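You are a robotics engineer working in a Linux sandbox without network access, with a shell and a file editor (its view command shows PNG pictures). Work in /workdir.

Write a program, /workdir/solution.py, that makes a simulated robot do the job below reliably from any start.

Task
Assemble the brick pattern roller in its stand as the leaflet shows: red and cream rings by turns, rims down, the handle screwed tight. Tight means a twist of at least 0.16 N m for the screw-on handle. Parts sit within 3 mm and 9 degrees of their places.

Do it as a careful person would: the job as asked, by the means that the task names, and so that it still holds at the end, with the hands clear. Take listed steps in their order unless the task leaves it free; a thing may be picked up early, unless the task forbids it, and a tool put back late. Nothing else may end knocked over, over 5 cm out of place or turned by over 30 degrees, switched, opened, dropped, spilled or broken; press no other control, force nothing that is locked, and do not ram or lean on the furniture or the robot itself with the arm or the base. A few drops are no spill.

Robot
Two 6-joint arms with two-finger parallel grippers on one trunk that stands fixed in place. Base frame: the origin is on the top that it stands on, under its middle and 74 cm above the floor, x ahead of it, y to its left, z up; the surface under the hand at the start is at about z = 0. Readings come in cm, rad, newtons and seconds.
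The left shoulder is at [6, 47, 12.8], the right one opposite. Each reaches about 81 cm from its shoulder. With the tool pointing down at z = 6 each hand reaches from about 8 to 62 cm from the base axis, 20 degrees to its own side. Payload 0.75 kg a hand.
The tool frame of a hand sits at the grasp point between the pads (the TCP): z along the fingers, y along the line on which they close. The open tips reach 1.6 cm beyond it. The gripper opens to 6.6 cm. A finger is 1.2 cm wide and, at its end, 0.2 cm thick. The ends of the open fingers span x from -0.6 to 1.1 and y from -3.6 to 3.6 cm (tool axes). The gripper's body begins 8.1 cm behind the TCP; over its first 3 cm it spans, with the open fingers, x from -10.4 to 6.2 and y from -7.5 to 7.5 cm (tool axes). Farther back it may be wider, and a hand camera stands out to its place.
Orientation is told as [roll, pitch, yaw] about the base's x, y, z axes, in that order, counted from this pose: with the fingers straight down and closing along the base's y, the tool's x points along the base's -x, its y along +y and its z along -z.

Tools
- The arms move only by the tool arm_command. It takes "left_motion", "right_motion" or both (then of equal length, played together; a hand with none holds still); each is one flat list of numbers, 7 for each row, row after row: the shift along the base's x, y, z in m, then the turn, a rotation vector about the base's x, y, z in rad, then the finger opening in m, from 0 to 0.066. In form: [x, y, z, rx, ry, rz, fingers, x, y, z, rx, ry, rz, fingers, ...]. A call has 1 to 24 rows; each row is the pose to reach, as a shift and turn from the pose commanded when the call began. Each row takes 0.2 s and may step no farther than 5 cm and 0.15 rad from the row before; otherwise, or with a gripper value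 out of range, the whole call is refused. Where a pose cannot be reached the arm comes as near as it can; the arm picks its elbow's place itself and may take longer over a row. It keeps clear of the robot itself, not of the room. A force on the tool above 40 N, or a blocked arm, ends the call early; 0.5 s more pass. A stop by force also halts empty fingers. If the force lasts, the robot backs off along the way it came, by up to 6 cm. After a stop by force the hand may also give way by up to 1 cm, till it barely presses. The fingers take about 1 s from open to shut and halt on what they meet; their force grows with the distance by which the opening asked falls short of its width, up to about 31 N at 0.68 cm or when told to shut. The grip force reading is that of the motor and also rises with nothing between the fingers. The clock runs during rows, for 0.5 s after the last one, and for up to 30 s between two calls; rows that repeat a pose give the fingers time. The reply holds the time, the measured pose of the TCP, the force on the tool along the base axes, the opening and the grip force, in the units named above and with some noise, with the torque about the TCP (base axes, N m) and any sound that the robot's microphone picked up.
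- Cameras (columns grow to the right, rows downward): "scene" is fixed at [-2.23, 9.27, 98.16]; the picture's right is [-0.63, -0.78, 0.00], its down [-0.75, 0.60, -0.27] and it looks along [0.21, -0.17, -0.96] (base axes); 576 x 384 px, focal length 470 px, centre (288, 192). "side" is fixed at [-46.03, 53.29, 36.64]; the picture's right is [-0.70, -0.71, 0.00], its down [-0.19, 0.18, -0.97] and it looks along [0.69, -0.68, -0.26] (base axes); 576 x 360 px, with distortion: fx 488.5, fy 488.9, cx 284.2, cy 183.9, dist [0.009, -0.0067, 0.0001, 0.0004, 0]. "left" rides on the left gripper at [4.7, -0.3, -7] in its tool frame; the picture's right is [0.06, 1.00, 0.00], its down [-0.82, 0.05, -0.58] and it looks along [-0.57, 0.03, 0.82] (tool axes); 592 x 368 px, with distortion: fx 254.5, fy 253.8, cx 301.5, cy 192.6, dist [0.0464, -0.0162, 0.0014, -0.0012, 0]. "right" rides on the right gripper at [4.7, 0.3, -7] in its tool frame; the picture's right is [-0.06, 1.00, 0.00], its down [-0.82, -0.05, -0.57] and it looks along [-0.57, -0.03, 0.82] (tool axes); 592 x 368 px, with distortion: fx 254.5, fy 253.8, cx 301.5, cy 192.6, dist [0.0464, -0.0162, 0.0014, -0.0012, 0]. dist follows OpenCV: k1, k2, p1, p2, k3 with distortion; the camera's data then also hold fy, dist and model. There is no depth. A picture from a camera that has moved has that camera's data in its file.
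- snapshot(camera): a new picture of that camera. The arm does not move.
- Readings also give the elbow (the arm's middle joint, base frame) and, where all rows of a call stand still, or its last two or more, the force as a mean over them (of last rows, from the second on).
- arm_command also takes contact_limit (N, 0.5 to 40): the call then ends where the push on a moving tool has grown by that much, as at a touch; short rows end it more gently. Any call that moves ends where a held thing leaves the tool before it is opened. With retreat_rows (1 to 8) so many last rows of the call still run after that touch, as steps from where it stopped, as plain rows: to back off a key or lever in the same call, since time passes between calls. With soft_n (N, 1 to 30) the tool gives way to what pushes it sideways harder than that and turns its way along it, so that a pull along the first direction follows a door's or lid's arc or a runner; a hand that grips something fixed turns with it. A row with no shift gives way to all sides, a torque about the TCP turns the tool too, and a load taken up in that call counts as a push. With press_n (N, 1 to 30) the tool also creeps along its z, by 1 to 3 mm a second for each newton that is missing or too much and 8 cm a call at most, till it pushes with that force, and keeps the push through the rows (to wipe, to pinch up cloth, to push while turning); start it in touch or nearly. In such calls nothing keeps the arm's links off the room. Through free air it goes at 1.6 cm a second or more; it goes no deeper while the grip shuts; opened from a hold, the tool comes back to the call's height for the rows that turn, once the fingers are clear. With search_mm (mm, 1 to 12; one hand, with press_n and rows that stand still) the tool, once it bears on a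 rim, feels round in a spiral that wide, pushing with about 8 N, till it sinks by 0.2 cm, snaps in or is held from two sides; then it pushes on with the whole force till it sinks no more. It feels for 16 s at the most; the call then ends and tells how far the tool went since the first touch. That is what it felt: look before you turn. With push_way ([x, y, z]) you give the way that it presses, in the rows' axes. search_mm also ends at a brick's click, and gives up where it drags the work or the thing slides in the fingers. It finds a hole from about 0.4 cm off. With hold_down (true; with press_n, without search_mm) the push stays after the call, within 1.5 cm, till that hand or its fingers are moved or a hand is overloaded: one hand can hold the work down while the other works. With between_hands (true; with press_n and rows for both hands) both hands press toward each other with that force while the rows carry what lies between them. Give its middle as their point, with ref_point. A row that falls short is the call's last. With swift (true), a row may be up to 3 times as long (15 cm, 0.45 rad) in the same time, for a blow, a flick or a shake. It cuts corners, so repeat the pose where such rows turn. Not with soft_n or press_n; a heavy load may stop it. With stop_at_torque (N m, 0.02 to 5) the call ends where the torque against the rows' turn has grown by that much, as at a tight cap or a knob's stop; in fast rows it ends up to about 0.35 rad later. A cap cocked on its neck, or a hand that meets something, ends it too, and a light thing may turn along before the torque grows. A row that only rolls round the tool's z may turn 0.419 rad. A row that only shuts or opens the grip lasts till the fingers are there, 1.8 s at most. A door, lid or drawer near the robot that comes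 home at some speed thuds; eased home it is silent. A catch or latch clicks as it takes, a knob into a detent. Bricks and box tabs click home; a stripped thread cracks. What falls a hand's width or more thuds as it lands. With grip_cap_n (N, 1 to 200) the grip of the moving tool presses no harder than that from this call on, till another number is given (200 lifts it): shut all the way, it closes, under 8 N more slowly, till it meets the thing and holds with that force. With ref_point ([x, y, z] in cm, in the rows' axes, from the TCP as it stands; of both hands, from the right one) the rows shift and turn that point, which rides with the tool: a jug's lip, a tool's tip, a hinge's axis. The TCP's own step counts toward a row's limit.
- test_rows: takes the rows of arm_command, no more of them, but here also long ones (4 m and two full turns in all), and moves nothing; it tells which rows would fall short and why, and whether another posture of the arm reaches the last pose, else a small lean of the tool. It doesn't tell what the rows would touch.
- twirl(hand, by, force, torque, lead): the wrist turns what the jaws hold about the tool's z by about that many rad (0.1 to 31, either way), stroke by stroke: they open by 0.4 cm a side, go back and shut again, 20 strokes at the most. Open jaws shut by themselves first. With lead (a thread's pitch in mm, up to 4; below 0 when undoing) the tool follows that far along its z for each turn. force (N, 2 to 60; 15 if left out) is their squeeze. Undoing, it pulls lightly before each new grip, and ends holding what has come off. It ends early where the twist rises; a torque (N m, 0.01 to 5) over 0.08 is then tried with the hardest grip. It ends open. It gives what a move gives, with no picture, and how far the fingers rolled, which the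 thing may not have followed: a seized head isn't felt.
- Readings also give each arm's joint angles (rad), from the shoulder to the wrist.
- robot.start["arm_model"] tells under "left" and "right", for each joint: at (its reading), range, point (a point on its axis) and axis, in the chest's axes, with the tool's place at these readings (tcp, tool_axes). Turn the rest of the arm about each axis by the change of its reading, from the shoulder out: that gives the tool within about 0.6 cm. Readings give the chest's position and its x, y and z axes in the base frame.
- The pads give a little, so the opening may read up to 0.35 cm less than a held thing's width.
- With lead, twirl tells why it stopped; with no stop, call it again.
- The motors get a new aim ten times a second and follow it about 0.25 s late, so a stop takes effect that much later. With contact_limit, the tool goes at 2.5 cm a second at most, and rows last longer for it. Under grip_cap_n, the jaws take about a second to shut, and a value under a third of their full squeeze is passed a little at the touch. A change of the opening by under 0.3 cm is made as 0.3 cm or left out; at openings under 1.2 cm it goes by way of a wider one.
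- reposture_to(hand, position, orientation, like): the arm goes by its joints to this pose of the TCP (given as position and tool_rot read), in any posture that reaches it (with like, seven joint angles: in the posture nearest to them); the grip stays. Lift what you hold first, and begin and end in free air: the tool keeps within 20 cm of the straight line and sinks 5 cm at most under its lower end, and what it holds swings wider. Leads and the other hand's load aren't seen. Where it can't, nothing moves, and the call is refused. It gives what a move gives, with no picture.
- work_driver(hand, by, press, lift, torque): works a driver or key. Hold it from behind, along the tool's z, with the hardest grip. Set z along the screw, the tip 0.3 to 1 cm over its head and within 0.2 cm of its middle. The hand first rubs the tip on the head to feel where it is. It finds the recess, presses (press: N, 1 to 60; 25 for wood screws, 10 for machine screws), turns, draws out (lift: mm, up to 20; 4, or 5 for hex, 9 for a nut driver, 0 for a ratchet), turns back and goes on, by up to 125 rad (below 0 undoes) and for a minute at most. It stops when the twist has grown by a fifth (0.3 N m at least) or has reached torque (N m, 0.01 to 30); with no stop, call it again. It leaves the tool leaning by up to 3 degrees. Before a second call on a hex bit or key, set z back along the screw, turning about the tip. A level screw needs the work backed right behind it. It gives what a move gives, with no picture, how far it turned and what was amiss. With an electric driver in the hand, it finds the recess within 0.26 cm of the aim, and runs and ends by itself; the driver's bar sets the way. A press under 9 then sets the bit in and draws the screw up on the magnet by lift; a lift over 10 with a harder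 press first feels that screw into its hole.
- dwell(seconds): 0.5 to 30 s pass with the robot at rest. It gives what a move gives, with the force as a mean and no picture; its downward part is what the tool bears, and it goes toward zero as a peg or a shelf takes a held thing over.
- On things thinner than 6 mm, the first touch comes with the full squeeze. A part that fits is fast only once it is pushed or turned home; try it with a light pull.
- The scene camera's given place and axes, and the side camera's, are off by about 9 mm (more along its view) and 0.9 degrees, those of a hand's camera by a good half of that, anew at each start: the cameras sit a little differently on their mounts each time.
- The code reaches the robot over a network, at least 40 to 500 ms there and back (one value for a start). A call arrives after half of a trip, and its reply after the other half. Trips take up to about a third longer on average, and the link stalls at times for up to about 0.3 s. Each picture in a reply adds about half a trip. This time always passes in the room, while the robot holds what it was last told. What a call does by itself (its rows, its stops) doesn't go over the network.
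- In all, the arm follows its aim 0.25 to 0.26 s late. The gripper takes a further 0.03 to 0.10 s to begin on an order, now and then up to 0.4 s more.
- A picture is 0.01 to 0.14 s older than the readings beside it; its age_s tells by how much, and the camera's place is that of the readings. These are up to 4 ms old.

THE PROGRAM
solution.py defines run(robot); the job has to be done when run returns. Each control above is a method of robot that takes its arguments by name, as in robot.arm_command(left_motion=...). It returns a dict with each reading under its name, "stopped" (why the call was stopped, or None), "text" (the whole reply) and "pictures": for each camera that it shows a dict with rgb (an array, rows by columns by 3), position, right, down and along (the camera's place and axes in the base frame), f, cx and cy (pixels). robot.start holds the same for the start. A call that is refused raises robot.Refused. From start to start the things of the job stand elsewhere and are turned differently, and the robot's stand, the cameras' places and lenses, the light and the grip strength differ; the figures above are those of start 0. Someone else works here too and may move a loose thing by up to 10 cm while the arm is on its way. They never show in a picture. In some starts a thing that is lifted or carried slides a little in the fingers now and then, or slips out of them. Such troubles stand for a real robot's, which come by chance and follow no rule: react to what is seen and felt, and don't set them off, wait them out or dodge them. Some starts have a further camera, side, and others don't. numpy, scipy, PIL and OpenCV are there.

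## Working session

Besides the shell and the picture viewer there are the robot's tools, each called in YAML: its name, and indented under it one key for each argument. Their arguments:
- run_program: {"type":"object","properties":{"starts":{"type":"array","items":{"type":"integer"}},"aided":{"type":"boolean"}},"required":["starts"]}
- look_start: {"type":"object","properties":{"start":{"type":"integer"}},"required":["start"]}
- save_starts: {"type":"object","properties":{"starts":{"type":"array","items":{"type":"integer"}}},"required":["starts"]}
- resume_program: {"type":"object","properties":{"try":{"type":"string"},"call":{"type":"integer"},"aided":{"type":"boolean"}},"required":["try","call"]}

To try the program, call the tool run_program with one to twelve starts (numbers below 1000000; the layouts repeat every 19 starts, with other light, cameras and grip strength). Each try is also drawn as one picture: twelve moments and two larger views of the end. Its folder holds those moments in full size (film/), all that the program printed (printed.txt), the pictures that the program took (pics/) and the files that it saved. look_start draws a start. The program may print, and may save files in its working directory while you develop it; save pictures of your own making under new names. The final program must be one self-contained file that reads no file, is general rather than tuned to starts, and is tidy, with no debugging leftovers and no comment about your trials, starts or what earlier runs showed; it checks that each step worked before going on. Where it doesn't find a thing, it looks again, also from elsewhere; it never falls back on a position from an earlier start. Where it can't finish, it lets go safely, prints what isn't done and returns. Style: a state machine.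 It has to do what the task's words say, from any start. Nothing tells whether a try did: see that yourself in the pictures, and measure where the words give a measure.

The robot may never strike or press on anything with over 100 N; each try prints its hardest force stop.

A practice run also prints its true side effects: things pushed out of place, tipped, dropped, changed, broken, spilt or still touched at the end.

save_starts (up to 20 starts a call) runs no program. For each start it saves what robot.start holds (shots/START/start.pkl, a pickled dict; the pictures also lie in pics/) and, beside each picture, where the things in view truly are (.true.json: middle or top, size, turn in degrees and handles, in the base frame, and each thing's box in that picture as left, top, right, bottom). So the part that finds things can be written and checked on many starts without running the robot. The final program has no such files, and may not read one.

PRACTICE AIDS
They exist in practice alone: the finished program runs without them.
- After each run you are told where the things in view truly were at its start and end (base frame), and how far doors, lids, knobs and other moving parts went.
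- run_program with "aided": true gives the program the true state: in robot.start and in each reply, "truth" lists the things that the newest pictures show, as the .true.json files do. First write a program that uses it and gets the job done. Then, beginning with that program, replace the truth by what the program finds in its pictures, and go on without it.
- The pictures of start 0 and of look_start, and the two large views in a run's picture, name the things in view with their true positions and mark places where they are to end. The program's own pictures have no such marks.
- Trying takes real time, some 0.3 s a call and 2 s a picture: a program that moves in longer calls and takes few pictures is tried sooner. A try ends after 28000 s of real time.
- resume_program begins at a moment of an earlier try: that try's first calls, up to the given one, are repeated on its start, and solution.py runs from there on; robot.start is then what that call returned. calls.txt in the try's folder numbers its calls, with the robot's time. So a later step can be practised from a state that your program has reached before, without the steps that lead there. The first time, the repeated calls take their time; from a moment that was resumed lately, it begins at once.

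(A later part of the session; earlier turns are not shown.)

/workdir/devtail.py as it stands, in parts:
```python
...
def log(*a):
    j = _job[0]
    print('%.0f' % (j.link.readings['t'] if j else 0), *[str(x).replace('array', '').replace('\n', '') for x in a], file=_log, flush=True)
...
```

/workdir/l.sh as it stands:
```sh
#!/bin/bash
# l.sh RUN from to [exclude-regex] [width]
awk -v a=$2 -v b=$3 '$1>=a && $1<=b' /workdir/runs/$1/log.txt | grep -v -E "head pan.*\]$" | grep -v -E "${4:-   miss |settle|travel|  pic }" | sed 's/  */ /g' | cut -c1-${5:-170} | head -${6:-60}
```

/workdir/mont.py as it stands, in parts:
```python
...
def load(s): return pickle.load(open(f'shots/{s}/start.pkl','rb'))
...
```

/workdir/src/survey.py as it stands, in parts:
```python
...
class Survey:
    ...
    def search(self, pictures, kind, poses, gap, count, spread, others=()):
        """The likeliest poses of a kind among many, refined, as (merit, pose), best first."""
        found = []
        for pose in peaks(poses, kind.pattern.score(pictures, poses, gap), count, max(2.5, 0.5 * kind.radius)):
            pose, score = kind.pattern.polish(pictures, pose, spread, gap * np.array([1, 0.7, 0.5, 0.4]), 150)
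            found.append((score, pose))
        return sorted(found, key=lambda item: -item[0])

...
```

run_program:
  starts: [2,5,6,7,8,9,10,11]
  aided: true

```text
start 2: the program ran to its end; ended at 1134 s after 647 calls; force stops 0; side effects: none; picture: runs/030_start2/film.png
truly, at the start (base frame, cm): roller stand middle [28.5, -9.1, 2.5], turned -82.0 degrees; roller axle middle [35.5, -32.5, 8.3], turned -90.0 degrees; end disc middle [21.5, -24.0, 1.3], turned -90.0 degrees; red pattern ring middle [16.6, 16.8, 1.4], turned 90.0 degrees; cream pattern ring middle [29.5, 7.0, 1.4], turned -90.0 degrees; red pattern ring middle [21.0, 7.0, 1.4], turned -90.0 degrees; cream pattern ring middle [38.0, 16.0, 1.4], turned -90.0 degrees; red pattern ring middle [29.2, 19.3, 1.4], turned 170.0 degrees; cream pattern ring middle [39.1, 8.5, 1.4], turned 108.0 degrees; end disc middle [35.5, -24.0, 1.3], turned -90.0 degrees; screw-on handle middle [21.5, -33.0, 3.6], turned -90.0 degrees; ring parts board middle [29.5, 11.5, 0.4], turned -90.0 degrees; axle parts board middle [29.5, -28.5, 1.9], turned -90.0 degrees; roller leaflet middle [57.1, -10.6, 13.3], turned -86.0 degrees; grey trial tile middle [61.0, -46.5, 0.4], turned -99.0 degrees
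truly, at the end (base frame, cm): roller stand middle [28.5, -9.1, 2.5], turned -82.0 degrees; roller axle middle [28.5, -9.1, 9.1], turned 6.0 degrees; end disc middle [28.5, -9.1, 7.7], turned -175.0 degrees; red pattern ring middle [28.5, -9.1, 10.8], turned -176.0 degrees; cream pattern ring middle [28.5, -9.1, 9.7], turned -86.0 degrees; red pattern ring middle [28.5, -9.1, 13.0], turned -176.0 degrees; cream pattern ring middle [28.5, -9.1, 14.1], turned 94.0 degrees; red pattern ring middle [28.5, -9.1, 8.6], turned -85.0 degrees; cream pattern ring middle [28.5, -9.1, 11.9], turned 94.0 degrees; end disc middle [28.5, -9.1, 15.1], turned 3.0 degrees; screw-on handle middle [28.5, -9.1, 18.3], turned 84.0 degrees; axle parts board middle [29.4, -28.5, 1.9], turned -90.0 degrees; ring parts board middle [29.5, 11.5, 0.4], turned -90.0 degrees
The roller is assembled, and its handle is tight.

start 5: the program ran to its end; ended at 856 s after 512 calls; force stops 0; side effects: none; picture: runs/030_start5/film.png
truly, at the start (base frame, cm): roller stand middle [22.1, -2.8, 2.5], turned -96.0 degrees; roller axle middle [43.6, -17.9, 5.8], turned 0.0 degrees; end disc middle [16.5, -19.0, 1.3], turned -90.0 degrees; red pattern ring middle [16.4, 19.3, 1.4], turned -109.0 degrees; cream pattern ring middle [24.5, 12.0, 1.4], turned -90.0 degrees; red pattern ring middle [16.0, 12.0, 1.4], turned -90.0 degrees; cream pattern ring middle [34.3, 22.8, 1.4], turned -139.0 degrees; red pattern ring middle [25.1, 26.2, 1.3], turned 141.0 degrees; cream pattern ring middle [33.0, 12.0, 1.4], turned -90.0 degrees; end disc middle [30.5, -19.0, 1.3], turned -90.0 degrees; screw-on handle middle [16.5, -28.0, 3.6], turned -90.0 degrees; ring parts board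 middle [24.5, 16.5, 0.4], turned -90.0 degrees; roller leaflet middle [53.5, -5.8, 13.3], turned -91.0 degrees; axle parts board middle [24.5, -23.5, 1.9], turned -90.0 degrees
truly, at the end (base frame, cm): roller stand middle [22.1, -2.8, 2.5], turned -96.0 degrees; roller axle middle [22.1, -2.8, 9.1], turned 172.0 degrees; end disc middle [22.1, -2.8, 15.1], turned 169.0 degrees; red pattern ring middle [22.1, -2.8, 13.0], turned -100.0 degrees; cream pattern ring middle [22.1, -2.8, 11.9], turned -100.0 degrees; red pattern ring middle [22.1, -2.8, 8.6], turned -99.0 degrees; cream pattern ring middle [22.1, -2.8, 9.7], turned 81.0 degrees; red pattern ring middle [22.1, -2.8, 10.8], turned -100.0 degrees; cream pattern ring middle [22.1, -2.8, 14.1], turned -101.0 degrees; end disc middle [22.1, -2.8, 7.6], turned -99.0 degrees; screw-on handle middle [22.1, -2.8, 18.3], turned 38.0 degrees; axle parts board middle [24.5, -23.5, 1.9], turned -90.0 degrees; sealed plaster tub middle [53.5, 56.5, 6.4], turned -75.0 degrees; ring parts board middle [24.5, 16.5, 0.4], turned -90.0 degrees; grey trial tile middle [56.0, -41.5, 0.4], turned -99.0 degrees; red trial tile middle [56.0, -58.5, 0.4], turned -84.0 degrees
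The roller is assembled, and its handle is tight.

start 6: the program ran to its end; ended at 850 s after 507 calls; force stops 0; side effects: none; picture: runs/030_start6/film.png
truly, at the start (base frame, cm): roller stand middle [17.4, -5.5, 2.5], turned -90.0 degrees; roller axle middle [39.0, -18.1, 6.1], turned 88.0 degrees; end disc middle [33.2, -24.9, 1.1], turned 93.0 degrees; red pattern ring middle [6.2, 21.6, 1.3], turned -157.0 degrees; cream pattern ring middle [18.2, 12.5, 1.4], turned 103.0 degrees; red pattern ring middle [8.0, 12.5, 1.4], turned 171.0 degrees; cream pattern ring middle [28.0, 21.0, 1.4], turned -90.0 degrees; red pattern ring middle [18.4, 24.7, 1.4], turned 6.0 degrees; cream pattern ring middle [30.8, 12.8, 1.4], turned 60.0 degrees; end disc middle [25.5, -19.0, 1.3], turned -90.0 degrees; screw-on handle middle [11.5, -28.0, 3.6], turned -90.0 degrees; roller leaflet middle [47.7, -3.5, 13.3], turned -90.0 degrees; axle parts board middle [19.5, -23.5, 1.9], turned -90.0 degrees; ring parts board middle [19.5, 16.5, 0.4], turned -90.0 degrees; grey trial tile middle [51.0, -41.5, 0.4], turned -99.0 degrees
truly, at the end (base frame, cm): roller stand middle [17.4, -5.5, 2.5], turned -90.0 degrees; roller axle middle [17.4, -5.5, 9.1], turned -92.0 degrees; end disc middle [17.4, -5.5, 7.7], turned 178.0 degrees; red pattern ring middle [17.4, -5.5, 13.0], turned -94.0 degrees; cream pattern ring middle [17.4, -5.5, 14.1], turned 86.0 degrees; red pattern ring middle [17.4, -5.5, 8.6], turned 178.0 degrees; cream pattern ring middle [17.4, -5.5, 9.7], turned -92.0 degrees; red pattern ring middle [17.4, -5.5, 10.8], turned 87.0 degrees; cream pattern ring middle [17.4, -5.5, 11.9], turned 87.0 degrees; end disc middle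 [17.4, -5.5, 15.1], turned 175.0 degrees; screw-on handle middle [17.4, -5.5, 18.3], turned -17.0 degrees; axle parts board middle [19.5, -23.5, 1.9], turned -90.0 degrees; grey trial tile middle [51.0, -41.5, 0.4], turned -99.0 degrees; ring parts board middle [19.5, 16.6, 0.4], turned -90.0 degrees; red trial tile middle [51.0, -58.5, 0.4], turned -84.0 degrees
The roller is assembled, and its handle is tight.

start 7: the program ran to its end; ended at 929 s after 533 calls; force stops 0; side effects: none; picture: runs/030_start7/film.png
truly, at the start (base frame, cm): roller stand middle [22.2, 3.0, 2.5], turned -83.0 degrees; roller axle middle [37.1, -24.8, 8.1], turned 13.0 degrees; end disc middle [16.5, -14.0, 1.3], turned -90.0 degrees; red pattern ring middle [12.8, 26.6, 1.4], turned -137.0 degrees; cream pattern ring middle [25.4, 19.1, 1.4], turned -122.0 degrees; red pattern ring middle [16.0, 17.0, 1.4], turned -90.0 degrees; cream pattern ring middle [37.9, 31.1, 1.1], turned -84.0 degrees; red pattern ring middle [23.0, 29.2, 1.4], turned -33.0 degrees; cream pattern ring middle [33.0, 17.0, 1.4], turned -90.0 degrees; end disc middle [30.5, -14.0, 1.3], turned -90.0 degrees; screw-on handle middle [16.5, -23.0, 3.6], turned -90.0 degrees; roller leaflet middle [52.1, -2.4, 13.3], turned -90.0 degrees; ring parts board middle [24.5, 21.5, 0.4], turned -90.0 degrees; axle parts board middle [24.5, -18.5, 1.9], turned -90.0 degrees; grey trial tile middle [56.0, -36.5, 0.4], turned -99.0 degrees; sealed plaster tub middle [53.5, 61.5, 6.4], turned -75.0 degrees
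truly, at the end (base frame, cm): roller stand middle [22.2, 3.0, 2.5], turned -83.0 degrees; roller axle middle [22.2, 3.0, 9.1], turned 95.0 degrees; end disc middle [22.2, 3.0, 15.1], turned -89.0 degrees; red pattern ring middle [22.2, 3.0, 10.8], turned -178.0 degrees; cream pattern ring middle [22.2, 3.0, 14.1], turned -88.0 degrees; red pattern ring middle [22.2, 3.0, 13.0], turned 2.0 degrees; cream pattern ring middle [22.2, 3.0, 9.7], turned 93.0 degrees; red pattern ring middle [22.2, 3.0, 8.6], turned 3.0 degrees; cream pattern ring middle [22.2, 3.0, 11.9], turned 2.0 degrees; end disc middle [22.2, 3.0, 7.6], turned 3.0 degrees; screw-on handle middle [22.2, 3.0, 18.3], turned 10.0 degrees; ring parts board middle [24.5, 21.5, 0.4], turned -90.0 degrees; axle parts board middle [24.4, -18.5, 1.9], turned -90.0 degrees; sealed plaster tub middle [53.5, 61.5, 6.4], turned -75.0 degrees; grey trial tile middle [56.0, -36.5, 0.4], turned -99.0 degrees; red trial tile middle [56.0, -53.5, 0.4], turned -84.0 degrees
The roller is assembled, and its handle is tight.

start 8: the program ran to its end; ended at 895 s after 543 calls; force stops 0; side effects: none; picture: runs/030_start8/film.png
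truly, at the start (base frame, cm): roller stand middle [21.6, -2.1, 2.5], turned -88.0 degrees; roller axle middle [49.3, -33.4, 1.3], turned -85.0 degrees; end disc middle [16.5, -19.0, 1.3], turned -90.0 degrees; red pattern ring middle [16.0, 21.0, 1.4], turned -90.0 degrees; cream pattern ring middle [24.5, 12.0, 1.4], turned -90.0 degrees; red pattern ring middle [17.5, 13.7, 1.4], turned 147.0 degrees; cream pattern ring middle [33.3, 18.7, 1.4], turned 56.0 degrees; red pattern ring middle [27.1, 26.9, 1.1], turned 164.0 degrees; cream pattern ring middle [33.0, 12.0, 1.4], turned -90.0 degrees; end disc middle [30.5, -19.0, 1.3], turned -90.0 degrees; screw-on handle middle [16.5, -28.0, 3.6], turned -90.0 degrees; axle parts board middle [24.5, -23.5, 1.9], turned -90.0 degrees; ring parts board middle [24.5, 16.5, 0.4], turned -90.0 degrees; roller leaflet middle [52.4, -0.6, 13.3], turned -91.0 degrees; grey trial tile middle [56.0, -41.5, 0.4], turned -99.0 degrees
truly, at the end (base frame, cm): roller stand middle [21.6, -2.1, 2.5], turned -88.0 degrees; roller axle middle [21.6, -2.1, 9.1], turned 0.0 degrees; end disc middle [21.6, -2.1, 15.1], turned 176.0 degrees; red pattern ring middle [21.6, -2.1, 13.0], turned -93.0 degrees; cream pattern ring middle [21.6, -2.1, 14.1], turned -93.0 degrees; red pattern ring middle [21.6, -2.1, 8.6], turned 177.0 degrees; cream pattern ring middle [21.6, -2.1, 11.9], turned 87.0 degrees; red pattern ring middle [21.6, -2.1, 10.8], turned 177.0 degrees; cream pattern ring middle [21.6, -2.1, 9.7], turned -93.0 degrees; end disc middle [21.6, -2.1, 7.6], turned -92.0 degrees; screw-on handle middle [21.6, -2.1, 18.3], turned 17.0 degrees; axle parts board middle [24.5, -23.5, 1.9], turned -90.0 degrees; ring parts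 board middle [24.5, 16.5, 0.4], turned -90.0 degrees; sealed plaster tub middle [53.5, 56.5, 6.4], turned -75.0 degrees; grey trial tile middle [56.0, -41.5, 0.4], turned -99.0 degrees
The roller is assembled, and its handle is tight.

start 9: the program ran to its end; ended at 809 s after 495 calls; force stops 0; side effects: none; picture: runs/030_start9/film.png
truly, at the start (base frame, cm): roller stand middle [27.1, -4.0, 2.5], turned -94.0 degrees; roller axle middle [35.5, -27.5, 8.3], turned -90.0 degrees; end disc middle [21.5, -19.0, 1.3], turned -90.0 degrees; red pattern ring middle [24.8, 21.5, 1.4], turned 28.0 degrees; cream pattern ring middle [29.5, 12.0, 1.4], turned -90.0 degrees; red pattern ring middle [20.7, 13.5, 1.4], turned -177.0 degrees; cream pattern ring middle [41.2, 19.1, 1.4], turned 168.0 degrees; red pattern ring middle [33.9, 26.5, 1.2], turned 163.0 degrees; cream pattern ring middle [38.0, 12.0, 1.4], turned -90.0 degrees; end disc middle [35.5, -19.0, 1.3], turned -90.0 degrees; screw-on handle middle [21.5, -28.0, 3.6], turned -90.0 degrees; ring parts board middle [29.5, 16.5, 0.4], turned -90.0 degrees; axle parts board middle [29.5, -23.5, 1.9], turned -90.0 degrees; roller leaflet middle [58.3, -3.0, 13.3], turned -90.0 degrees; grey trial tile middle [61.0, -41.5, 0.4], turned -99.0 degrees
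truly, at the end (base frame, cm): roller stand middle [27.1, -4.0, 2.5], turned -94.0 degrees; roller axle middle [27.1, -4.0, 9.1], turned -6.0 degrees; end disc middle [27.1, -4.0, 15.1], turned 172.0 degrees; red pattern ring middle [27.1, -4.0, 10.8], turned 83.0 degrees; cream pattern ring middle [27.1, -4.0, 14.1], turned -8.0 degrees; red pattern ring middle [27.1, -4.0, 13.0], turned -97.0 degrees; cream pattern ring middle [27.1, -4.0, 9.7], turned 173.0 degrees; red pattern ring middle [27.1, -4.0, 8.6], turned -6.0 degrees; cream pattern ring middle [27.1, -4.0, 11.9], turned -97.0 degrees; end disc middle [27.1, -4.0, 7.6], turned 84.0 degrees; screw-on handle middle [27.1, -4.0, 18.3], turned 53.0 degrees; axle parts board middle [29.4, -23.5, 1.9], turned -90.0 degrees; ring parts board middle [29.5, 16.5, 0.4], turned -90.0 degrees; sealed plaster tub middle [58.5, 56.5, 6.4], turned -75.0 degrees
The roller is assembled, and its handle is tight.

start 10: the program ran to its end; ended at 1070 s after 609 calls; force stops 0; side effects: none; picture: runs/030_start10/film.png
truly, at the start (base frame, cm): roller stand middle [16.6, 0.9, 2.5], turned -98.0 degrees; roller axle middle [24.8, -23.2, 8.3], turned -92.0 degrees; end disc middle [11.1, -14.2, 1.3], turned -92.0 degrees; red pattern ring middle [6.0, 24.3, 1.2], turned 78.0 degrees; cream pattern ring middle [19.5, 17.0, 1.4], turned -90.0 degrees; red pattern ring middle [11.0, 17.0, 1.4], turned -90.0 degrees; cream pattern ring middle [27.0, 31.5, 1.2], turned -59.0 degrees; red pattern ring middle [19.5, 26.0, 1.4], turned -90.0 degrees; cream pattern ring middle [29.8, 21.3, 1.4], turned 155.0 degrees; end disc middle [25.1, -14.7, 1.3], turned -92.0 degrees; screw-on handle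 middle [10.8, -23.2, 3.6], turned -92.0 degrees; roller leaflet middle [47.0, -4.7, 13.3], turned -88.0 degrees; axle parts board middle [19.0, -19.0, 1.9], turned -92.0 degrees; ring parts board middle [19.5, 21.5, 0.4], turned -90.0 degrees; grey trial tile middle [51.0, -36.5, 0.4], turned -99.0 degrees; sealed plaster tub middle [48.5, 61.5, 6.4], turned -75.0 degrees
truly, at the end (base frame, cm): roller stand middle [16.6, 0.9, 2.5], turned -98.0 degrees; roller axle middle [16.6, 0.9, 9.1], turned -10.0 degrees; end disc middle [16.6, 0.9, 15.1], turned -103.0 degrees; red pattern ring middle [16.6, 0.9, 13.0], turned 78.0 degrees; cream pattern ring middle [16.6, 0.9, 14.1], turned -13.0 degrees; cream pattern ring middle [16.6, 0.9, 9.7], turned 80.0 degrees; red pattern ring middle [16.6, 0.9, 8.6], turned -10.0 degrees; cream pattern ring middle [16.6, 0.9, 11.9], turned -101.0 degrees; end disc middle [16.6, 0.9, 7.6], turned -100.0 degrees; screw-on handle middle [16.6, 0.9, 18.3], turned -21.0 degrees; ring parts board middle [19.5, 21.5, 0.4], turned -90.0 degrees; axle parts board middle [18.9, -19.1, 1.9], turned -92.0 degrees; sealed plaster tub middle [48.5, 61.5, 6.4], turned -75.0 degrees; grey trial tile middle [51.0, -36.5, 0.4], turned -99.0 degrees; red trial tile middle [51.0, -53.5, 0.4], turned -84.0 degrees
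The roller is assembled, and its handle is tight.

start 11: the program ran to its end; ended at 220 s after 125 calls; force stops 0; side effects: none; picture: runs/030_start11/film.png
truly, at the start (base frame, cm): roller stand middle [17.5, -3.8, 2.5], turned -76.0 degrees; roller axle middle [43.1, -32.5, 1.4], turned -98.0 degrees; end disc middle [11.5, -19.0, 1.3], turned -90.0 degrees; red pattern ring middle [10.5, 18.8, 1.4], turned 4.0 degrees; cream pattern ring middle [19.8, 12.3, 1.4], turned -92.0 degrees; red pattern ring middle [11.3, 12.5, 1.4], turned -92.0 degrees; cream pattern ring middle [27.0, 24.8, 1.4], turned 122.0 degrees; red pattern ring middle [18.9, 26.9, 1.2], turned 96.0 degrees; cream pattern ring middle [29.6, 12.2, 1.4], turned 82.0 degrees; end disc middle [25.5, -19.0, 1.3], turned -90.0 degrees; screw-on handle middle [11.5, -28.0, 3.6], turned -90.0 degrees; roller leaflet middle [48.0, -2.9, 13.3], turned -91.0 degrees; axle parts board middle [19.5, -23.5, 1.9], turned -90.0 degrees; ring parts board middle [20.0, 16.8, 0.4], turned -92.0 degrees; grey trial tile middle [51.0, -41.7, 0.4], turned -98.0 degrees
truly, at the end (base frame, cm): roller stand middle [17.5, -3.8, 2.5], turned -76.0 degrees; roller axle middle [34.2, -42.6, 1.3], turned -90.0 degrees; end disc middle [11.5, -19.0, 1.3], turned -90.0 degrees; red pattern ring middle [10.5, 18.8, 1.4], turned 4.0 degrees; cream pattern ring middle [19.8, 12.3, 1.4], turned -92.0 degrees; red pattern ring middle [11.3, 12.5, 1.4], turned -92.0 degrees; cream pattern ring middle [27.0, 24.8, 1.4], turned 122.0 degrees; red pattern ring middle [18.9, 26.9, 1.2], turned 96.0 degrees; cream pattern ring middle [29.6, 12.2, 1.4], turned 82.0 degrees; end disc middle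 [25.5, -19.0, 1.3], turned -90.0 degrees; screw-on handle middle [11.5, -28.0, 3.6], turned -90.0 degrees; axle parts board middle [19.5, -23.5, 1.9], turned -90.0 degrees; sealed plaster tub middle [48.5, 56.5, 6.4], turned -75.0 degrees; ring parts board middle [20.0, 16.8, 0.4], turned -92.0 degrees; grey trial tile middle [51.0, -41.7, 0.4], turned -98.0 degrees; red trial tile middle [51.0, -58.5, 0.4], turned -84.0 degrees
Stopped: the way to the stand is blocked. Not done: put on the axle, put on the end disc, put on the red ring, put on the cream ring, put on the red ring, put on the cream ring, put on the red ring, put on the cream ring, put on the end disc, put on the handle, screw the handle tight.
```

```bash
cd /workdir; python s.py 030
```

```text
== 030_start10 1070 real time 824 cpu 92
   190 the red ring is not as it was seen -> look_round
   281 the red ring is not as it was seen -> look_round
   1055 stroke 0.34 turns 5.67 True twist 0.324 rise 0.281 [ 0.07 26
   low: look [0.17, 0.66, 1.14] hand [0.63, 0.64, 0.66] check [1.02, 1.04, 1.12] work [0.59, 0.6, 0.61] borne [0.57, 0.62, 0.63]
== 030_start11 220 real time 285 cpu 80
   95 the axle is not as it was seen -> look_round
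   198 REFUSED reposture_to it found no way there; nothing moved {'hand': 'right', 'position': [18.092585496770408, -4.16156975286551
   198 the way to the stand is blocked -> find_stand
   198 REFUSED reposture_to it found no way there; nothing moved {'hand': 'right', 'position': [18.112262794546677, -4.13773764178587
   198 the way to the stand is blocked -> find_stand
   198 REFUSED reposture_to it found no way there; nothing moved {'hand': 'right', 'position': [18.108071674547276, -4.14048587085851
   198 the way to the stand is blocked -> find_stand
   198 REFUSED reposture_to it found no way there; nothing moved {'hand': 'right', 'position': [18.110509105855417, -4.13804664763763
   198 the way to the stand is blocked -> find_stand
   198 REFUSED reposture_to it found no way there; nothing moved {'hand': 'right', 'position': [18.107388246017397, -4.13830673996107
   198 the way to the stand is blocked -> find_stand
   198 REFUSED reposture_to it found no way there; nothing moved {'hand': 'right', 'position': [18.108872880210576, -4.13523718845887
   ... 21 198 TROUBLE the way to the stand is blocked -> find_stand
   low: look [0.69, 1.38, 1.41] hand [0.66, 0.7] check [] work [] borne []
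== 030_start2 1134 real time 864 cpu 103
   255 the fingers missed the cream ring -> look_round
   349 the fingers missed the cream ring -> look_round
   433 the cream ring is not as it was seen -> choose
   455 the fingers missed the cream ring -> look_round
   1119 stroke 1.93 turns 5.62 True twist 0.332 rise 0.296 [ 0.07 25
   low: look [0.87, 1.19, 1.22] hand [0.68, 0.7, 0.71] check [1.26, 1.31, 1.32] work [0.58, 0.63, 0.65] borne [0.64, 0.64, 0.67]
== 030_start5 856 real time 702 cpu 80
   195 the red ring is not as it was seen -> look_round
   842 stroke 1.67 turns 5.67 True twist 0.361 rise 0.323 [-0.043 26
   low: look [0.8, 0.96, 1.04] hand [0.59, 0.63, 0.65] check [0.72, 1.1, 1.13] work [0.0, 0.0, 0.58] borne [0.6, 0.63, 0.64]
== 030_start6 850 real time 743 cpu 66
   836 stroke 0.69 turns 5.64 True twist 0.318 rise 0.287 [-0.04  29
   low: look [1.06, 1.08, 1.13] hand [0.59, 0.59, 0.59] check [1.14, 1.17, 1.21] work [0.0, 0.0, 0.52] borne [0.58, 0.58, 0.58]
== 030_start7 929 real time 777 cpu 86
   662 the handle did not come tight -> check
   914 stroke 2.74 turns 5.40 True twist 0.359 rise 0.314 [ 0.034 27
   low: look [1.19, 1.24, 1.29] hand [0.66, 0.68, 0.69] check [1.1, 1.12, 1.19] work [0.64, 0.66, 0.66] borne [0.62, 0.64, 0.65]
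== 030_start8 895 real time 739 cpu 88
   108 the axle lay awkwardly -> set_down
   224 the red ring is not as it was seen -> look_round
   881 stroke 1.03 turns 5.68 True twist 0.385 rise 0.321 [ 0.046 26
   low: look [0.3, 1.05, 1.05] hand [0.65, 0.65, 0.66] check [1.21, 1.22, 1.27] work [0.0, 0.0, 0.53] borne [0.54, 0.62, 0.64]
== 030_start9 809 real time 678 cpu 64
   792 stroke 1.67 turns 5.72 True twist 0.352 rise 0.314 [-0.19  25
   low: look [1.13, 1.19, 1.19] hand [0.7, 0.71, 0.72] check [0.81, 1.19, 1.31] work [0.66, 0.67, 0.68] borne [0.51, 0.64, 0.64]
```

```bash
cd /workdir; ./l.sh 030_start11 60 220 "   miss |STATE|settle|truth [^a]|  part|holder|leaflet|board|stand \[" 210 | head -36
```

```text
61 fingers left [0.93, 0.92, 0.93, 0.93] 0.96 [ 0.412 -0.463 -0.182]
61 fingers right [0.91, 0.91, 0.91, 0.91] 0.92 [-0.243 0.335 -0.718]
61 calibration [3, 3, 2, 2, 3, 3, 3, 3, 3, 3, 3, 2, 3, 3, 3, 3, 3, 3] [1.3 1.1 0.8 0.9 2.4 0.1 0.8 2.8 0.7 2.4 1. 1.3 0.6 1. 2.4 0.8 0.8 2.3 0.8 0.8 2.9 1.3 1.1 2.2 1.1 1.2 3. 1.2 0.9 2. 1.1 1. 2.8 0.8 2.5 0.5 
61 truth axle [ 43.1 -32.5 1.4] err [-0.38 0.05 3.21] yaw -98.0 err -8.9 tilt 53.0/94
61 plan axle 5.0 right lean 45 [ 37.077 -30.988 0.222] [0.327 0.316 1.525 0.053 1.434 0.596]
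61 travel right height 0 margin 0.00 True [0.327 0.316 1.525 0.053 1.434 0.596]
94 look axle 0.69 0.30 [-0.326 -0.143 0.308 -0.029 -0.044 -0.588]
94 pic 1 pick
94 truth axle [ 43.1 -32.5 1.4] err [-0.43 0.24 3.84] yaw -98.0 err -41.4 tilt 51.2/94
95 TROUBLE the axle is not as it was seen -> look_round
95 travel right height 0 margin 0.00 True [ 0.25 -0.75 2. 0. 1.5 0.25]
98 travel left height 0 margin 0.00 True [ 1.22 -0.214 1.873 -0. 1.483 0.031]
102 travel left height 0 margin 0.00 True [1.18 0.18 1.491 0.146 1.673 0.877]
104 travel left height 0 margin 0.00 True [ 0.639 -0.172 1.83 -0. 1.483 0.03 ]
107 travel left height 0 margin 0.00 True [0.84 0.064 1.542 0.002 1.635 0.024]
108 travel left height 0 margin 0.00 True [ 1.053 0.288 1.253 -0. 1.601 0.021]
110 travel left height 0 margin 0.00 True [ 0.69 0.071 1.642 0.348 1.537 -1.482]
113 travel left height 0 margin 0.00 True [ 1.045 -0.074 1.726 0.299 1.37 -0.3 ]
116 travel left height 0 margin 0.00 True [ 1.277 0.258 1.261 -0.05 1.62 -0.753]
118 travel left height 0 margin 0.00 True [1.125 0.419 1.154 0.267 1.811 0.448]
121 travel left height 0 margin 0.00 True [ 0.25 -0.75 2. 0. 1.5 0.25]
126 travel right height 0 margin 0.00 True [ 1.149 -0.383 2.003 0. 1.521 0.028]
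128 travel right height 0 margin 0.00 True [ 0.857 -0.007 1.615 0.043 1.752 -1.171]
131 travel right height 0 margin 0.00 True [ 0.507 -0.259 1.895 0. 1.506 0.025]
135 travel right height 0 margin 0.00 True [ 0.73 -0.056 1.669 0.002 1.629 0.02 ]
136 travel right height 0 margin 0.00 True [0.977 0.114 1.475 0. 1.552 0.017]
138 travel right height 0 margin 0.00 True [ 1.184 -0.233 1.908 0.155 1.372 0.861]
140 travel right height 25 margin -0.01 True [ 1.119 -0.558 2.224 0.075 1.082 -0.694]
144 travel right height 0 margin 0.00 True [1.095 0.106 1.467 0.295 1.626 0.511]
148 travel right height 0 margin 0.00 True [ 1.215 0.167 1.487 -0.053 1.687 -0.613]
151 travel right height 0 margin 0.00 True [ 0.25 -0.75 2. 0. 1.5 0.25]
156 truth axle [ 43.1 -32.5 1.4] err [ 0.65 0.46 -0.23] yaw -98.0 err 27.4 tilt 94.2/94
156 plan axle 14.0 right lean 90 [ 36.51 -31.242 1.708] [0.312 0.322 1.647 0.085 1.218 0.392]
156 travel right height 0 margin 0.00 True [0.312 0.322 1.647 0.085 1.218 0.392]
186 look axle 1.41 0.76 [-0.134 0.176 -0.219 -0.007 -0.004 0.007]
186 pic 2 pick
```

```bash
cd /workdir; grep -E "plan cream|look cream|truth cream ring.*|gripped|at grasp|TROUBLE|pic .* pick" runs/030_start2/log.txt | awk '$1>235 && $1<560' | grep -v -E "^(3[23]|4[12]|5[23]). +truth" | sed 's/  */ /g' | cut -c1-140 | head -50
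```

```text
243 look cream ring 1.42 0.80 [ 0.312 -0.185 -0.244 0.009 0.036 -0.033]
243 pic 22 pick
243 truth cream ring [38. 16. 1.4] err [ 0.26 0.01 -0.03] yaw -90.0 err -0.7 tilt 0.8/0
249 look cream ring 1.37 0.78 [-0.034 0.011 -0.036 -0.002 -0.007 0.004]
249 pic 23 pick
249 truth cream ring [38. 16. 1.4] err [ 0.22 0.02 -0.07] yaw -90.0 err -0.5 tilt 0.6/0
250 at grasp [-0.286 0.377 -1.061 -0.01 0.015 0.006]
252 gripped 0.0
255 TROUBLE the fingers missed the cream ring -> look_round
320 plan cream ring 4.0 right lean 30 [38.9 8.607 0.95 ] [ 1.035 0.629 1.215 0.01 0.771 -0.067]
337 look cream ring 1.49 0.75 [ 0.06 -0.189 -0.177 0.004 0.028 -0.002]
337 pic 24 pick
342 look cream ring 1.39 0.71 [-0.056 -0.126 0.103 0.017 -0.014 0.006]
342 pic 25 pick
342 truth cream ring [39.1 8.5 1.4] err [-0.1 -0.2 0.03] yaw 108.0 err -0.3 tilt 0.4/0
344 at grasp [-0.592 0.151 -0.667 -0.001 -0.015 -0.005]
345 gripped 0.0
349 TROUBLE the fingers missed the cream ring -> look_round
415 plan cream ring 4.7 left lean 30 [38.231 14.894 1.108] [ 0.897 0.83 0.822 -0.209 1.92 2.698]
432 look cream ring 0.87 0.41 [-0.006 0.277 -0.193 -0.054 0.006 0.252]
432 pic 26 pick
432 truth cream ring [38.3 14.8 1.4] err [-0.08 0.42 0.05] yaw -90.0 err 14.1 tilt 5.7/0
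433 TROUBLE the cream ring is not as it was seen -> choose
433 plan cream ring 5.2 right lean 30 [38.934 8.584 0.889] [ 0.911 0.758 0.97 0.362 1.052 -0.835]
443 look cream ring 1.40 0.70 [ 0.062 -0.446 -0.168 0.037 -0.004 0.003]
443 pic 27 pick
443 truth cream ring [39.1 8.5 1.4] err [ 0.03 -0.33 -0.12] yaw 108.0 err 0.1 tilt 0.5/0
449 look cream ring 1.29 0.70 [-0.009 0.104 -0.004 0.002 -0.001 0.006]
449 pic 28 pick
449 truth cream ring [39.1 8.5 1.4] err [-0.01 -0.24 -0.12] yaw 108.0 err 0.4 tilt 0.7/0
450 at grasp [-0.104 0.028 -0.742 0.004 -0.004 -0.007]
452 gripped 0.0
455 TROUBLE the fingers missed the cream ring -> look_round
527 plan cream ring 4.3 right lean 20 [29.378 7.088 0.752] [ 1.126 0.604 1.192 0.104 1.044 -0.501]
545 look cream ring 1.46 0.73 [ 0.122 -0.1 0.139 0.058 0.046 -0.004]
545 pic 29 pick
545 truth cream ring [29.5 7. 1.4] err [-0.01 -0.02 0.05] yaw -90.0 err 0.2 tilt 1.3/0
550 look cream ring 1.55 0.78 [-0.056 0.017 -0.159 -0.033 0.011 -0.008]
550 pic 30 pick
550 truth cream ring [29.5 7. 1.4] err [-0.06 0.02 -0.11] yaw -90.0 err -0.2 tilt 0.7/0
552 at grasp [ 0.11 -0.338 -0.235 0.007 0.003 0.005]
554 gripped 4.43
```

```bash
cd /workdir; ./l.sh 030_start2 230 252 "STATE|truth|  pic" 150; ./l.sh 030_start2 337 345 "STATE|truth|  pic" 150; python - <<'EOF'
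import pickle,numpy as np
np.set_printoptions(precision=3,suppress=True,linewidth=200)
R=pickle.load(open('/workdir/runs/030_start2/raw.pkl','rb'))
for i,r in enumerate(R):
    if r[0]=='right' and abs(r[4][1]-0.75)<0.25 and not r[5] and i>60 and i<135: print(i,len(r[3]),r[4],np.round(1000*(r[3][-1]-r[4])),r[7])
EOF
./l.sh 030_start11 186 220 "   miss |STATE|settle|truth [^a]|  part|holder|leaflet|board|stand \[" 210 | head -14
```

```text
231 miss left [-2. 0. -1. 2. 6. 3.] lead [ 0. -26. 5. 4. 2. 6.]
231 work 0.68 [ 0.106 -0.288 0.025 0.003 0.001 0.014]
231 check red ring 0.68 1.32 1.27 [-0.028 -0.036 0.097] tilt 0.1
231 plan cream ring 3.7 left lean 30 [37.929 16.19 1.053] [ 0.556 0.634 1.19 0.365 1.655 -2.337]
231 travel right height 0 margin 0.00 True [ 0.25 -0.75 2. 0. 1.5 0.25]
235 miss right [-13. -1. 3. 3. -5. -15.] lead [-16. -18. -3. 4. 3. -12.]
235 travel left height 20 margin 0.00 True [ 0.556 0.634 1.19 0.365 1.655 -2.337]
243 miss left [ 0. 12. -5. -7. -8. -1.] lead [ 1. -2. 6. -5. -12. 1.]
243 look cream ring 1.42 0.80 [ 0.312 -0.185 -0.244 0.009 0.036 -0.033]
244 miss left [-4. -5. 3. -5. -3. 7.] lead [-2. -7. 9. 2. -6. 1.]
244 settle 0 [ 0.149 -0.178 -0.209 -0.002 0.007 -0.01 ]
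246 miss left [ 5. -1. 8. 2. -5. -4.] lead [ 1. -5. 7. -0. -4. -4.]
246 settle 1 [-0.17 0.055 0.266 0.002 -0.002 0.006]
247 miss left [ -0. -8. 19. 2. -10. -2.] lead [-2. -4. 1. -1. -1. -0.]
247 settle 2 [-0.117 -0.182 0.189 -0.001 -0.002 -0.002]
249 miss left [-2. -3. 5. -4. 2. -7.] lead [ -2. -1. -13. -3. 6. 1.]
249 settle end [ 0.024 -0.233 -0.032 0.004 0. 0.005]
249 look cream ring 1.37 0.78 [-0.034 0.011 -0.036 -0.002 -0.007 0.004]
250 miss left [ 2. -12. -22. -3. 13. 8.] lead [ 2. -26. -16. 6. 5. 7.]
250 at grasp [-0.286 0.377 -1.061 -0.01 0.015 0.006]
252 gripped 0.0
337 miss right [ 1. -4. 11. 3. -6. -8.] lead [ 1. -3. -11. 3. -9. -7.]
337 look cream ring 1.49 0.75 [ 0.06 -0.189 -0.177 0.004 0.028 -0.002]
338 miss right [ 3. 6. -3. -4. -0. -3.] lead [ -1. -1. -19. 1. 1. -2.]
338 settle 0 [ 0.118 0.155 0.281 0.001 0.004 -0.009]
340 miss right [-2. 6. -1. -2. -0. 8.] lead [-3. -4. -1. 4. -4. 0.]
340 settle 1 [ 0.214 -0.129 0.315 0.002 0.005 0.008]
341 miss right [ 0. 4. 1. -2. -2. 2.] lead [-2. -7. -1. 5. -4. -6.]
341 settle 2 [ 0.175 -0.004 0.257 0.001 0.003 0.001]
342 miss right [ 0. 2. -10. 3. 3. -1.] lead [-2. -8. -2. 7. -2. -7.]
342 settle end [-0.261 0.054 -0.076 -0.002 -0.005 0.001]
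342 look cream ring 1.39 0.71 [-0.056 -0.126 0.103 0.017 -0.014 0.006]
344 miss right [ 2. -13. -1. 1. -1. -3.] lead [ -3. -9. -17. 5. -4. -7.]
344 at grasp [-0.592 0.151 -0.667 -0.001 -0.015 -0.005]
345 gripped 0.0
186 look axle 1.41 0.76 [-0.134 0.176 -0.219 -0.007 -0.004 0.007]
186 pic 2 pick
186 truth axle [ 43.1 -32.5 1.4] err [0.46 0.62 0.03] yaw -98.0 err 28.1 tilt 93.8/94
190 look axle 1.38 0.74 [-0.033 0.083 0.051 0. -0.003 0.005]
190 pic 3 pick
190 truth axle [ 43.1 -32.5 1.4] err [0.52 0.66 0.12] yaw -98.0 err 28.3 tilt 93.7/94
192 at grasp [ 0.036 -0.138 -0.048 0.001 0.004 0.001]
194 gripped 1.33
195 in hand 0.66 [ 0.377 0.015 0.07 0.01 -0.054 0.016] width 1.33
195 route 2.1684518612524455
195 travel right height 36 margin -3.34 False [ 0.961 0.166 2.336 -0.981 -1.113 0.504]
195 travel right height 0 margin 0.00 True [ 0.25 -0.75 2. 0. 1.5 0.25]
195 travel right height 0 margin 0.00 True [ 0.961 0.166 2.336 -0.981 -1.113 0.504]
198 REFUSED reposture_to it found no way there; nothing moved {'hand': 'right', 'position': [18.092585496770408, -4.161569752865518, 16.304921532237913], 'like': [0.956511787280571, 0.1473689195332946, 0.0, 2.3
```

```bash
cd /workdir; cat > g.py <<'EOF'
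import glob,re,sys,numpy as np
np.set_printoptions(precision=2,suppress=True,linewidth=200)
def vec(l): return np.array(re.search(r'\[(.*?)\]',l).group(1).split(),float)
A=[];S=[];N=[]
for n in sys.argv[1:]:
  for d in sorted(glob.glob('runs/%s_*'%n)):
    for l in open(d+'/log.txt'):
        if ' at grasp' in l: A.append(vec(l)[:3])
        if 'settle end' in l: S.append(vec(l)[:3])
        if 'settle 0' in l: N.append(vec(l)[:3])
for name,X in (('at grasp',A),('settle end',S),('settle 0',N)):
    X=np.array(X); print(name,len(X),'mean',X.mean(0),'sd',X.std(0),'pct z',np.percentile(X[:,2],[0,2,10,50,90,100]),'pct xy',np.percentile(np.hypot(X[:,0],X[:,1]),[50,90,98,100]))
EOF
python g.py 028 029 030; ./l.sh 030_start7 625 690 "   miss |STATE|settle|travel|  pic" 150 | tail -42
```

```text
at grasp 142 mean [-0.01  0.   -0.09] sd [0.12 0.11 0.31] pct z [-3.19 -0.68 -0.22 -0.05  0.08  0.27] pct xy [0.1  0.28 0.41 0.61]
settle end 169 mean [0.   0.01 0.03] sd [0.13 0.11 0.13] pct z [-0.25 -0.21 -0.12  0.02  0.16  0.9 ] pct xy [0.12 0.24 0.35 0.72]
settle 0 376 mean [ 0.04 -0.    0.03] sd [0.14 0.12 0.19] pct z [-0.86 -0.37 -0.16  0.01  0.26  0.66] pct xy [0.12 0.28 0.44 0.94]
633 look handle 1.32 0.74 [-0.126 -0.034 -0.099 -0.011 0.011 0.054]
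633 truth handle [22.2 3. 19. ] err [-0.3 0.13 -0.07] yaw -115.0 err 0.0 tilt 0.9/0
637 look handle 1.38 0.78 [ 0.032 -0.044 -0.035 0.001 0.009 0.016]
637 truth handle [22.2 3. 19. ] err [-0.27 0.06 -0.11] yaw -115.0 err 1.0 tilt 1.3/0
639 at grasp [-0.04 -0.069 0.019 0.002 -0.002 0.001]
641 gripped 2.1
646 stroke 0.11 turns 0.25 True twist 0.034 rise 0.034 [-0.087 -0.075 -0.058 0.006 0. -0.005] 2.06 [4.8, -14.3, 4.8]
646 T [([22.2, 3.0, 2.5], -83.0, 0), ([22.1, 3.1, 9.1], 95.0, 1), ([22.0, 3.2, 19.0], 156.0, 1)]
648 stroke 0.00 turns 0.27 True twist 0.061 rise 0.043 [-0.014 0.046 -0.152 0.007 -0. 0.001] 2.06 [2.6, -7.9, 13.5]
648 T [([22.2, 3.0, 2.5], -83.0, 0), ([22.1, 3.0, 9.1], 95.0, 0), ([22.1, 3.1, 19.0], 150.0, 1)]
662 TROUBLE the handle did not come tight -> check
665 work 0.67 [-0.016 0.022 -0.032 0.008 -0.008 0.009]
665 check handle 0.67 1.25 0.95 [-0.006 -0.006 0.625] tilt 0.6
665 truth handle [22.2 3. 19. ] err [-0.26 0.08 0.02] yaw 150.0 err 0.6 tilt 0.5/0
665 truth axle [22.2 3. 9.1] err [-0.23 0.1 -0.06] yaw 95.0 err 2.0 tilt 0.1/0
665 plan handle 2.1 left lean 0 [21.949 3.103 16.265] [1.215 0.455 0.803 0. 1.883 0.703]
674 look handle 1.42 0.81 [-0.064 -0.04 0.02 0.003 0.004 -0.018]
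674 truth handle [22.2 3. 19. ] err [-0.32 0.09 0.04] yaw 150.0 err -0.4 tilt 0.3/0
677 look handle 1.32 0.76 [-0.034 -0.005 0.023 0.001 0.01 0.015]
677 truth handle [22.2 3. 19. ] err [-0.33 0.08 0.06] yaw 150.0 err 0.5 tilt 0.8/0
678 at grasp [ 0.008 -0.033 0.017 -0.001 -0.004 0.001]
680 gripped 2.06
686 stroke 0.53 turns 0.25 True twist 0.053 rise 0.053 [-0.223 0.151 -0.016 0.003 -0.004 0.011] 2.06 [5.1, -13.7, 6.8]
686 T [([22.2, 3.0, 2.5], -83.0, 0), ([22.2, 3.0, 9.1], 95.0, 0), ([22.1, 3.0, 19.0], 61.0, 0)]
688 stroke 0.00 turns 0.33 True twist 0.070 rise 0.043 [-0.252 0.251 0.016 0.012 0. 0.009] 2.06 [1.9, -6.3, 15.6]
688 T [([22.2, 3.0, 2.5], -83.0, 0), ([22.1, 3.0, 9.1], 95.0, 1), ([22.1, 2.9, 18.9], 30.0, 1)]
```

```bash
cd /workdir; ./l.sh 030_start7 646 662 "xxx" 150 | tail -12; python - <<'EOF'
import pickle,numpy as np
np.set_printoptions(precision=3,suppress=True,linewidth=200)
R=pickle.load(open('/workdir/runs/030_start7/raw.pkl','rb'))
import re
C=open('/workdir/runs/030_start7/calls.txt').read().split('\n')
print('\n'.join(c[:150] for c in C if re.search(r'\b6(4[6-9]|5\d|6[0-2])\.\d',c[:40])))
EOF
```

```text
646 miss left [ 2. -8. 3. -4. 1. -3.] lead [ 3. -24. 0. -4. -3. -6.]
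646 stroke 0.11 turns 0.25 True twist 0.034 rise 0.034 [-0.087 -0.075 -0.058 0.006 0. -0.005] 2.06 [4.8, -14.3, 4.8]
646 T [([22.2, 3.0, 2.5], -83.0, 0), ([22.1, 3.1, 9.1], 95.0, 1), ([22.0, 3.2, 19.0], 156.0, 1)]
648 miss left [ 1. -4. 0. -4. -2. 2.] lead [ 3. -4. 0. 2. -3. -6.]
648 stroke 0.00 turns 0.27 True twist 0.061 rise 0.043 [-0.014 0.046 -0.152 0.007 -0. 0.001] 2.06 [2.6, -7.9, 13.5]
648 T [([22.2, 3.0, 2.5], -83.0, 0), ([22.1, 3.0, 9.1], 95.0, 0), ([22.1, 3.1, 19.0], 150.0, 1)]
657 miss left [-5. 21. 14. 2. -2. 3.] lead [-4. -4. 0. 2. 3. 4.]
662 miss left [ 0. -22. 16. -0. -11. -2.] lead [ 0. -14. -16. 0. 4. 3.]
662 TROUBLE the handle did not come tight -> check
662 STATE check call 436 done 9
662 travel right height 0 margin 0.00 True [ 1.048 -0.079 1.661 0.356 1.124 -0.233]
428 646.4 s arm_command
429 647.5 s arm_command
430 648.7 s arm_command
431 654.4 s arm_command
432 657.1 s arm_command
433 658.3 s arm_command
434 659.2 s arm_command
435 660.5 s arm_command
436 661.7 s arm_command
```

```bash
cd /workdir; cat > g2.py <<'EOF'
import glob,pickle,numpy as np
np.set_printoptions(precision=1,suppress=True,linewidth=200)
rows=[]
for k,d in enumerate(sorted(glob.glob('runs/0[23][890]_*'))):
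    if d[5:8] not in ('028','029','030'): continue
    for side,a0,q0,aims,q,load,ok,f,m in pickle.load(open(d+'/raw.pkl','rb')):
        if not ok or len(aims)<3 or len(aims)==24: continue
        last=aims[-1]-aims[max(0,len(aims)-3)]; tot=q-q0
        rows.append(np.r_[k*2+(side=='left'),q,aims[-1]-q,last,tot])
R=np.array(rows); G=R[:,0].astype(int); q=R[:,1:7]; lead=R[:,7:13]*1000; last=R[:,13:19]; tot=R[:,19:25]
f=q[:,1]+q[:,2]
tool=np.sin(f)*np.cos(q[:,4])+np.cos(f)*np.sin(q[:,4])*np.cos(q[:,3])
for j in range(6):
  for way in (-1,1):
    m=(way*last[:,j]>0.012)&(way*tot[:,j]>0.03)
    X=np.column_stack([np.ones(len(q)),np.sin(q[:,1]),np.sin(f),tool])[m]; y=lead[m,j]
    w=np.ones(len(y))
    for _ in range(5):
        c=np.linalg.lstsq(X*w[:,None],y*w,rcond=None)[0]; r=y-X@c; w=1/np.sqrt(1+(r/6)**2)
    gm=np.array([np.median(r[G[m]==g]) if (G[m]==g).any() else 0 for g in range(G.max()+1)])
    print(j,way,m.sum(),'mean %.1f sd %.1f'%(y.mean(),y.std()),'coef',c,'res %.1f'%r.std(),'between %.1f within %.1f'%(gm[gm!=0].std(),(r-gm[G[m]]).std()))
EOF
python g2.py
```

```text
0 -1 555 mean -2.8 sd 6.1 coef [-2.2  2.  -0.1  1.2] res 6.1 between 1.0 within 5.9
0 1 643 mean 2.2 sd 3.6 coef [10.  -2.1 -7.8 -1. ] res 3.5 between 1.1 within 3.4
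1 -1 746 mean -19.3 sd 9.9 coef [ -6.2 -24.  -17.8  -3.2] res 3.5 between 0.9 within 3.4
1 1 878 mean -2.7 sd 4.7 coef [ 4.9 -7.  -6.7 -2.3] res 4.2 between 1.6 within 3.8
2 -1 929 mean -16.3 sd 6.9 coef [ -5.    0.5 -11.8   0.2] res 6.9 between 2.3 within 6.7
2 1 772 mean 0.5 sd 4.9 coef [ 7.2 -0.6 -6.9 -2.1] res 4.9 between 1.9 within 4.5
3 -1 469 mean -2.6 sd 4.4 coef [ 20.2   1.3 -24.    0.9] res 4.2 between 1.6 within 4.0
3 1 413 mean 6.0 sd 3.4 coef [12.7  1.3 -7.1  1. ] res 3.3 between 1.2 within 3.3
4 -1 793 mean -5.2 sd 5.0 coef [-8.6  1.5  4.8 -4.9] res 4.8 between 2.0 within 4.3
4 1 895 mean 3.5 sd 5.1 coef [11.3  0.5 -8.  -4.2] res 5.0 between 1.4 within 4.8
5 -1 846 mean -3.4 sd 5.2 coef [-3.8 -0.7  0.4  0.5] res 5.2 between 1.8 within 4.9
5 1 872 mean 5.7 sd 6.7 coef [-10.7   2.7  16.5   2.2] res 6.4 between 1.6 within 5.9
```

```bash
cd /workdir; for r in 030_start10 030_start5 030_start8 030_start9; do echo $r; grep -A2 -E "look [a-z ]+ 0\.[0-9]+ 0|check [a-z ]+ 0\.[0-9]+ 0\." runs/$r/log.txt | grep -v -e '--' | sed 's/  */ /g' | cut -c1-130; done
```

```text
030_start10
189 look red ring 0.66 0.34 [ 0.224 -0.304 0.296 -0.005 0.038 0.001]
189 pic 15 pick
189 truth red ring [19.5 26. 1.4] err [-0.03 -0.21 0.72] yaw -90.0 err 0.5 tilt 1.0/0
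280 look red ring 0.17 0.11 [ 0.131 -0.429 0.016 0.032 -0. -0.006]
280 pic 17 pick
280 truth red ring [14.2 23.2 1.4] err [-3.06 -6.64 -0.02] yaw -87.0 err -3.8 tilt 0.9/0
030_start5
194 look red ring 0.80 0.36 [ 0.176 0.066 0.171 -0.05 0.038 0.078]
194 pic 17 pick
194 truth red ring [25.1 26.2 1.3] err [-0.41 0.31 0.26] yaw 141.0 err 1.4 tilt 24.7/20
352 check cream ring 0.56 0.72 0.72 [-0.004 -0.003 -0.012] tilt 0.4
352 pic 31 check
352 truth cream ring [22.2 -2.8 9.8] err [-0.52 0.09 0.08] yaw 85.0 err -0.7 tilt 0.9/0
577 look handle 0.96 0.57 [ 0.096 0.053 -0.248 -0.017 0.013 0.004]
577 pic 68 pick
577 truth handle [ 16.5 -28. 3.6] err [-0.39 -0.02 -0.19] yaw -90.0 err -0.2 tilt 1.2/0
030_start8
223 look red ring 0.30 0.20 [-0.113 0.238 -0.124 -0.04 0.007 0.05 ]
223 pic 19 pick
223 truth red ring [29.7 31.4 0.6] err [-2.6 -3.72 0.08] yaw 156.0 err 10.5 tilt 15.4/0
030_start9
458 check cream ring 0.69 0.81 0.80 [-0.002 0.002 0.2 ] tilt 0.3
458 pic 56 check
458 truth cream ring [27.1 -4. 14.1] err [-0.06 0.24 0.37] yaw -3.0 err -0.2 tilt 0.6/0
```

```bash
cd /workdir; cat > mm.py <<'EOF'
"""python mm.py run:n run:n ... -> v/m.png (centre crops)"""
import sys,glob,cv2,numpy as np
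ims=[]
for a in sys.argv[1:]:
    r,n=a.split(':'); f=glob.glob('/workdir/runs/%s/o%03d*'%(r,int(n)))[0]
    im=cv2.imread(f)[20:620,300:900].copy(); cv2.putText(im,a,(5,20),0,0.7,(255,255,0),2); ims.append(im)
while len(ims)>3 and len(ims)%3: ims.append(0*ims[0])
rows=[np.hstack(ims[i:i+3]) for i in range(0,len(ims),3)]
cv2.imwrite('/workdir/v/m.png',cv2.resize(np.vstack(rows),None,fx=.75,fy=.75,interpolation=cv2.INTER_AREA))
EOF
python mm.py 030_start10:15 030_start5:17 030_start5:31 030_start9:56 030_start5:68 030_start2:26
```

```text
(no output)
```

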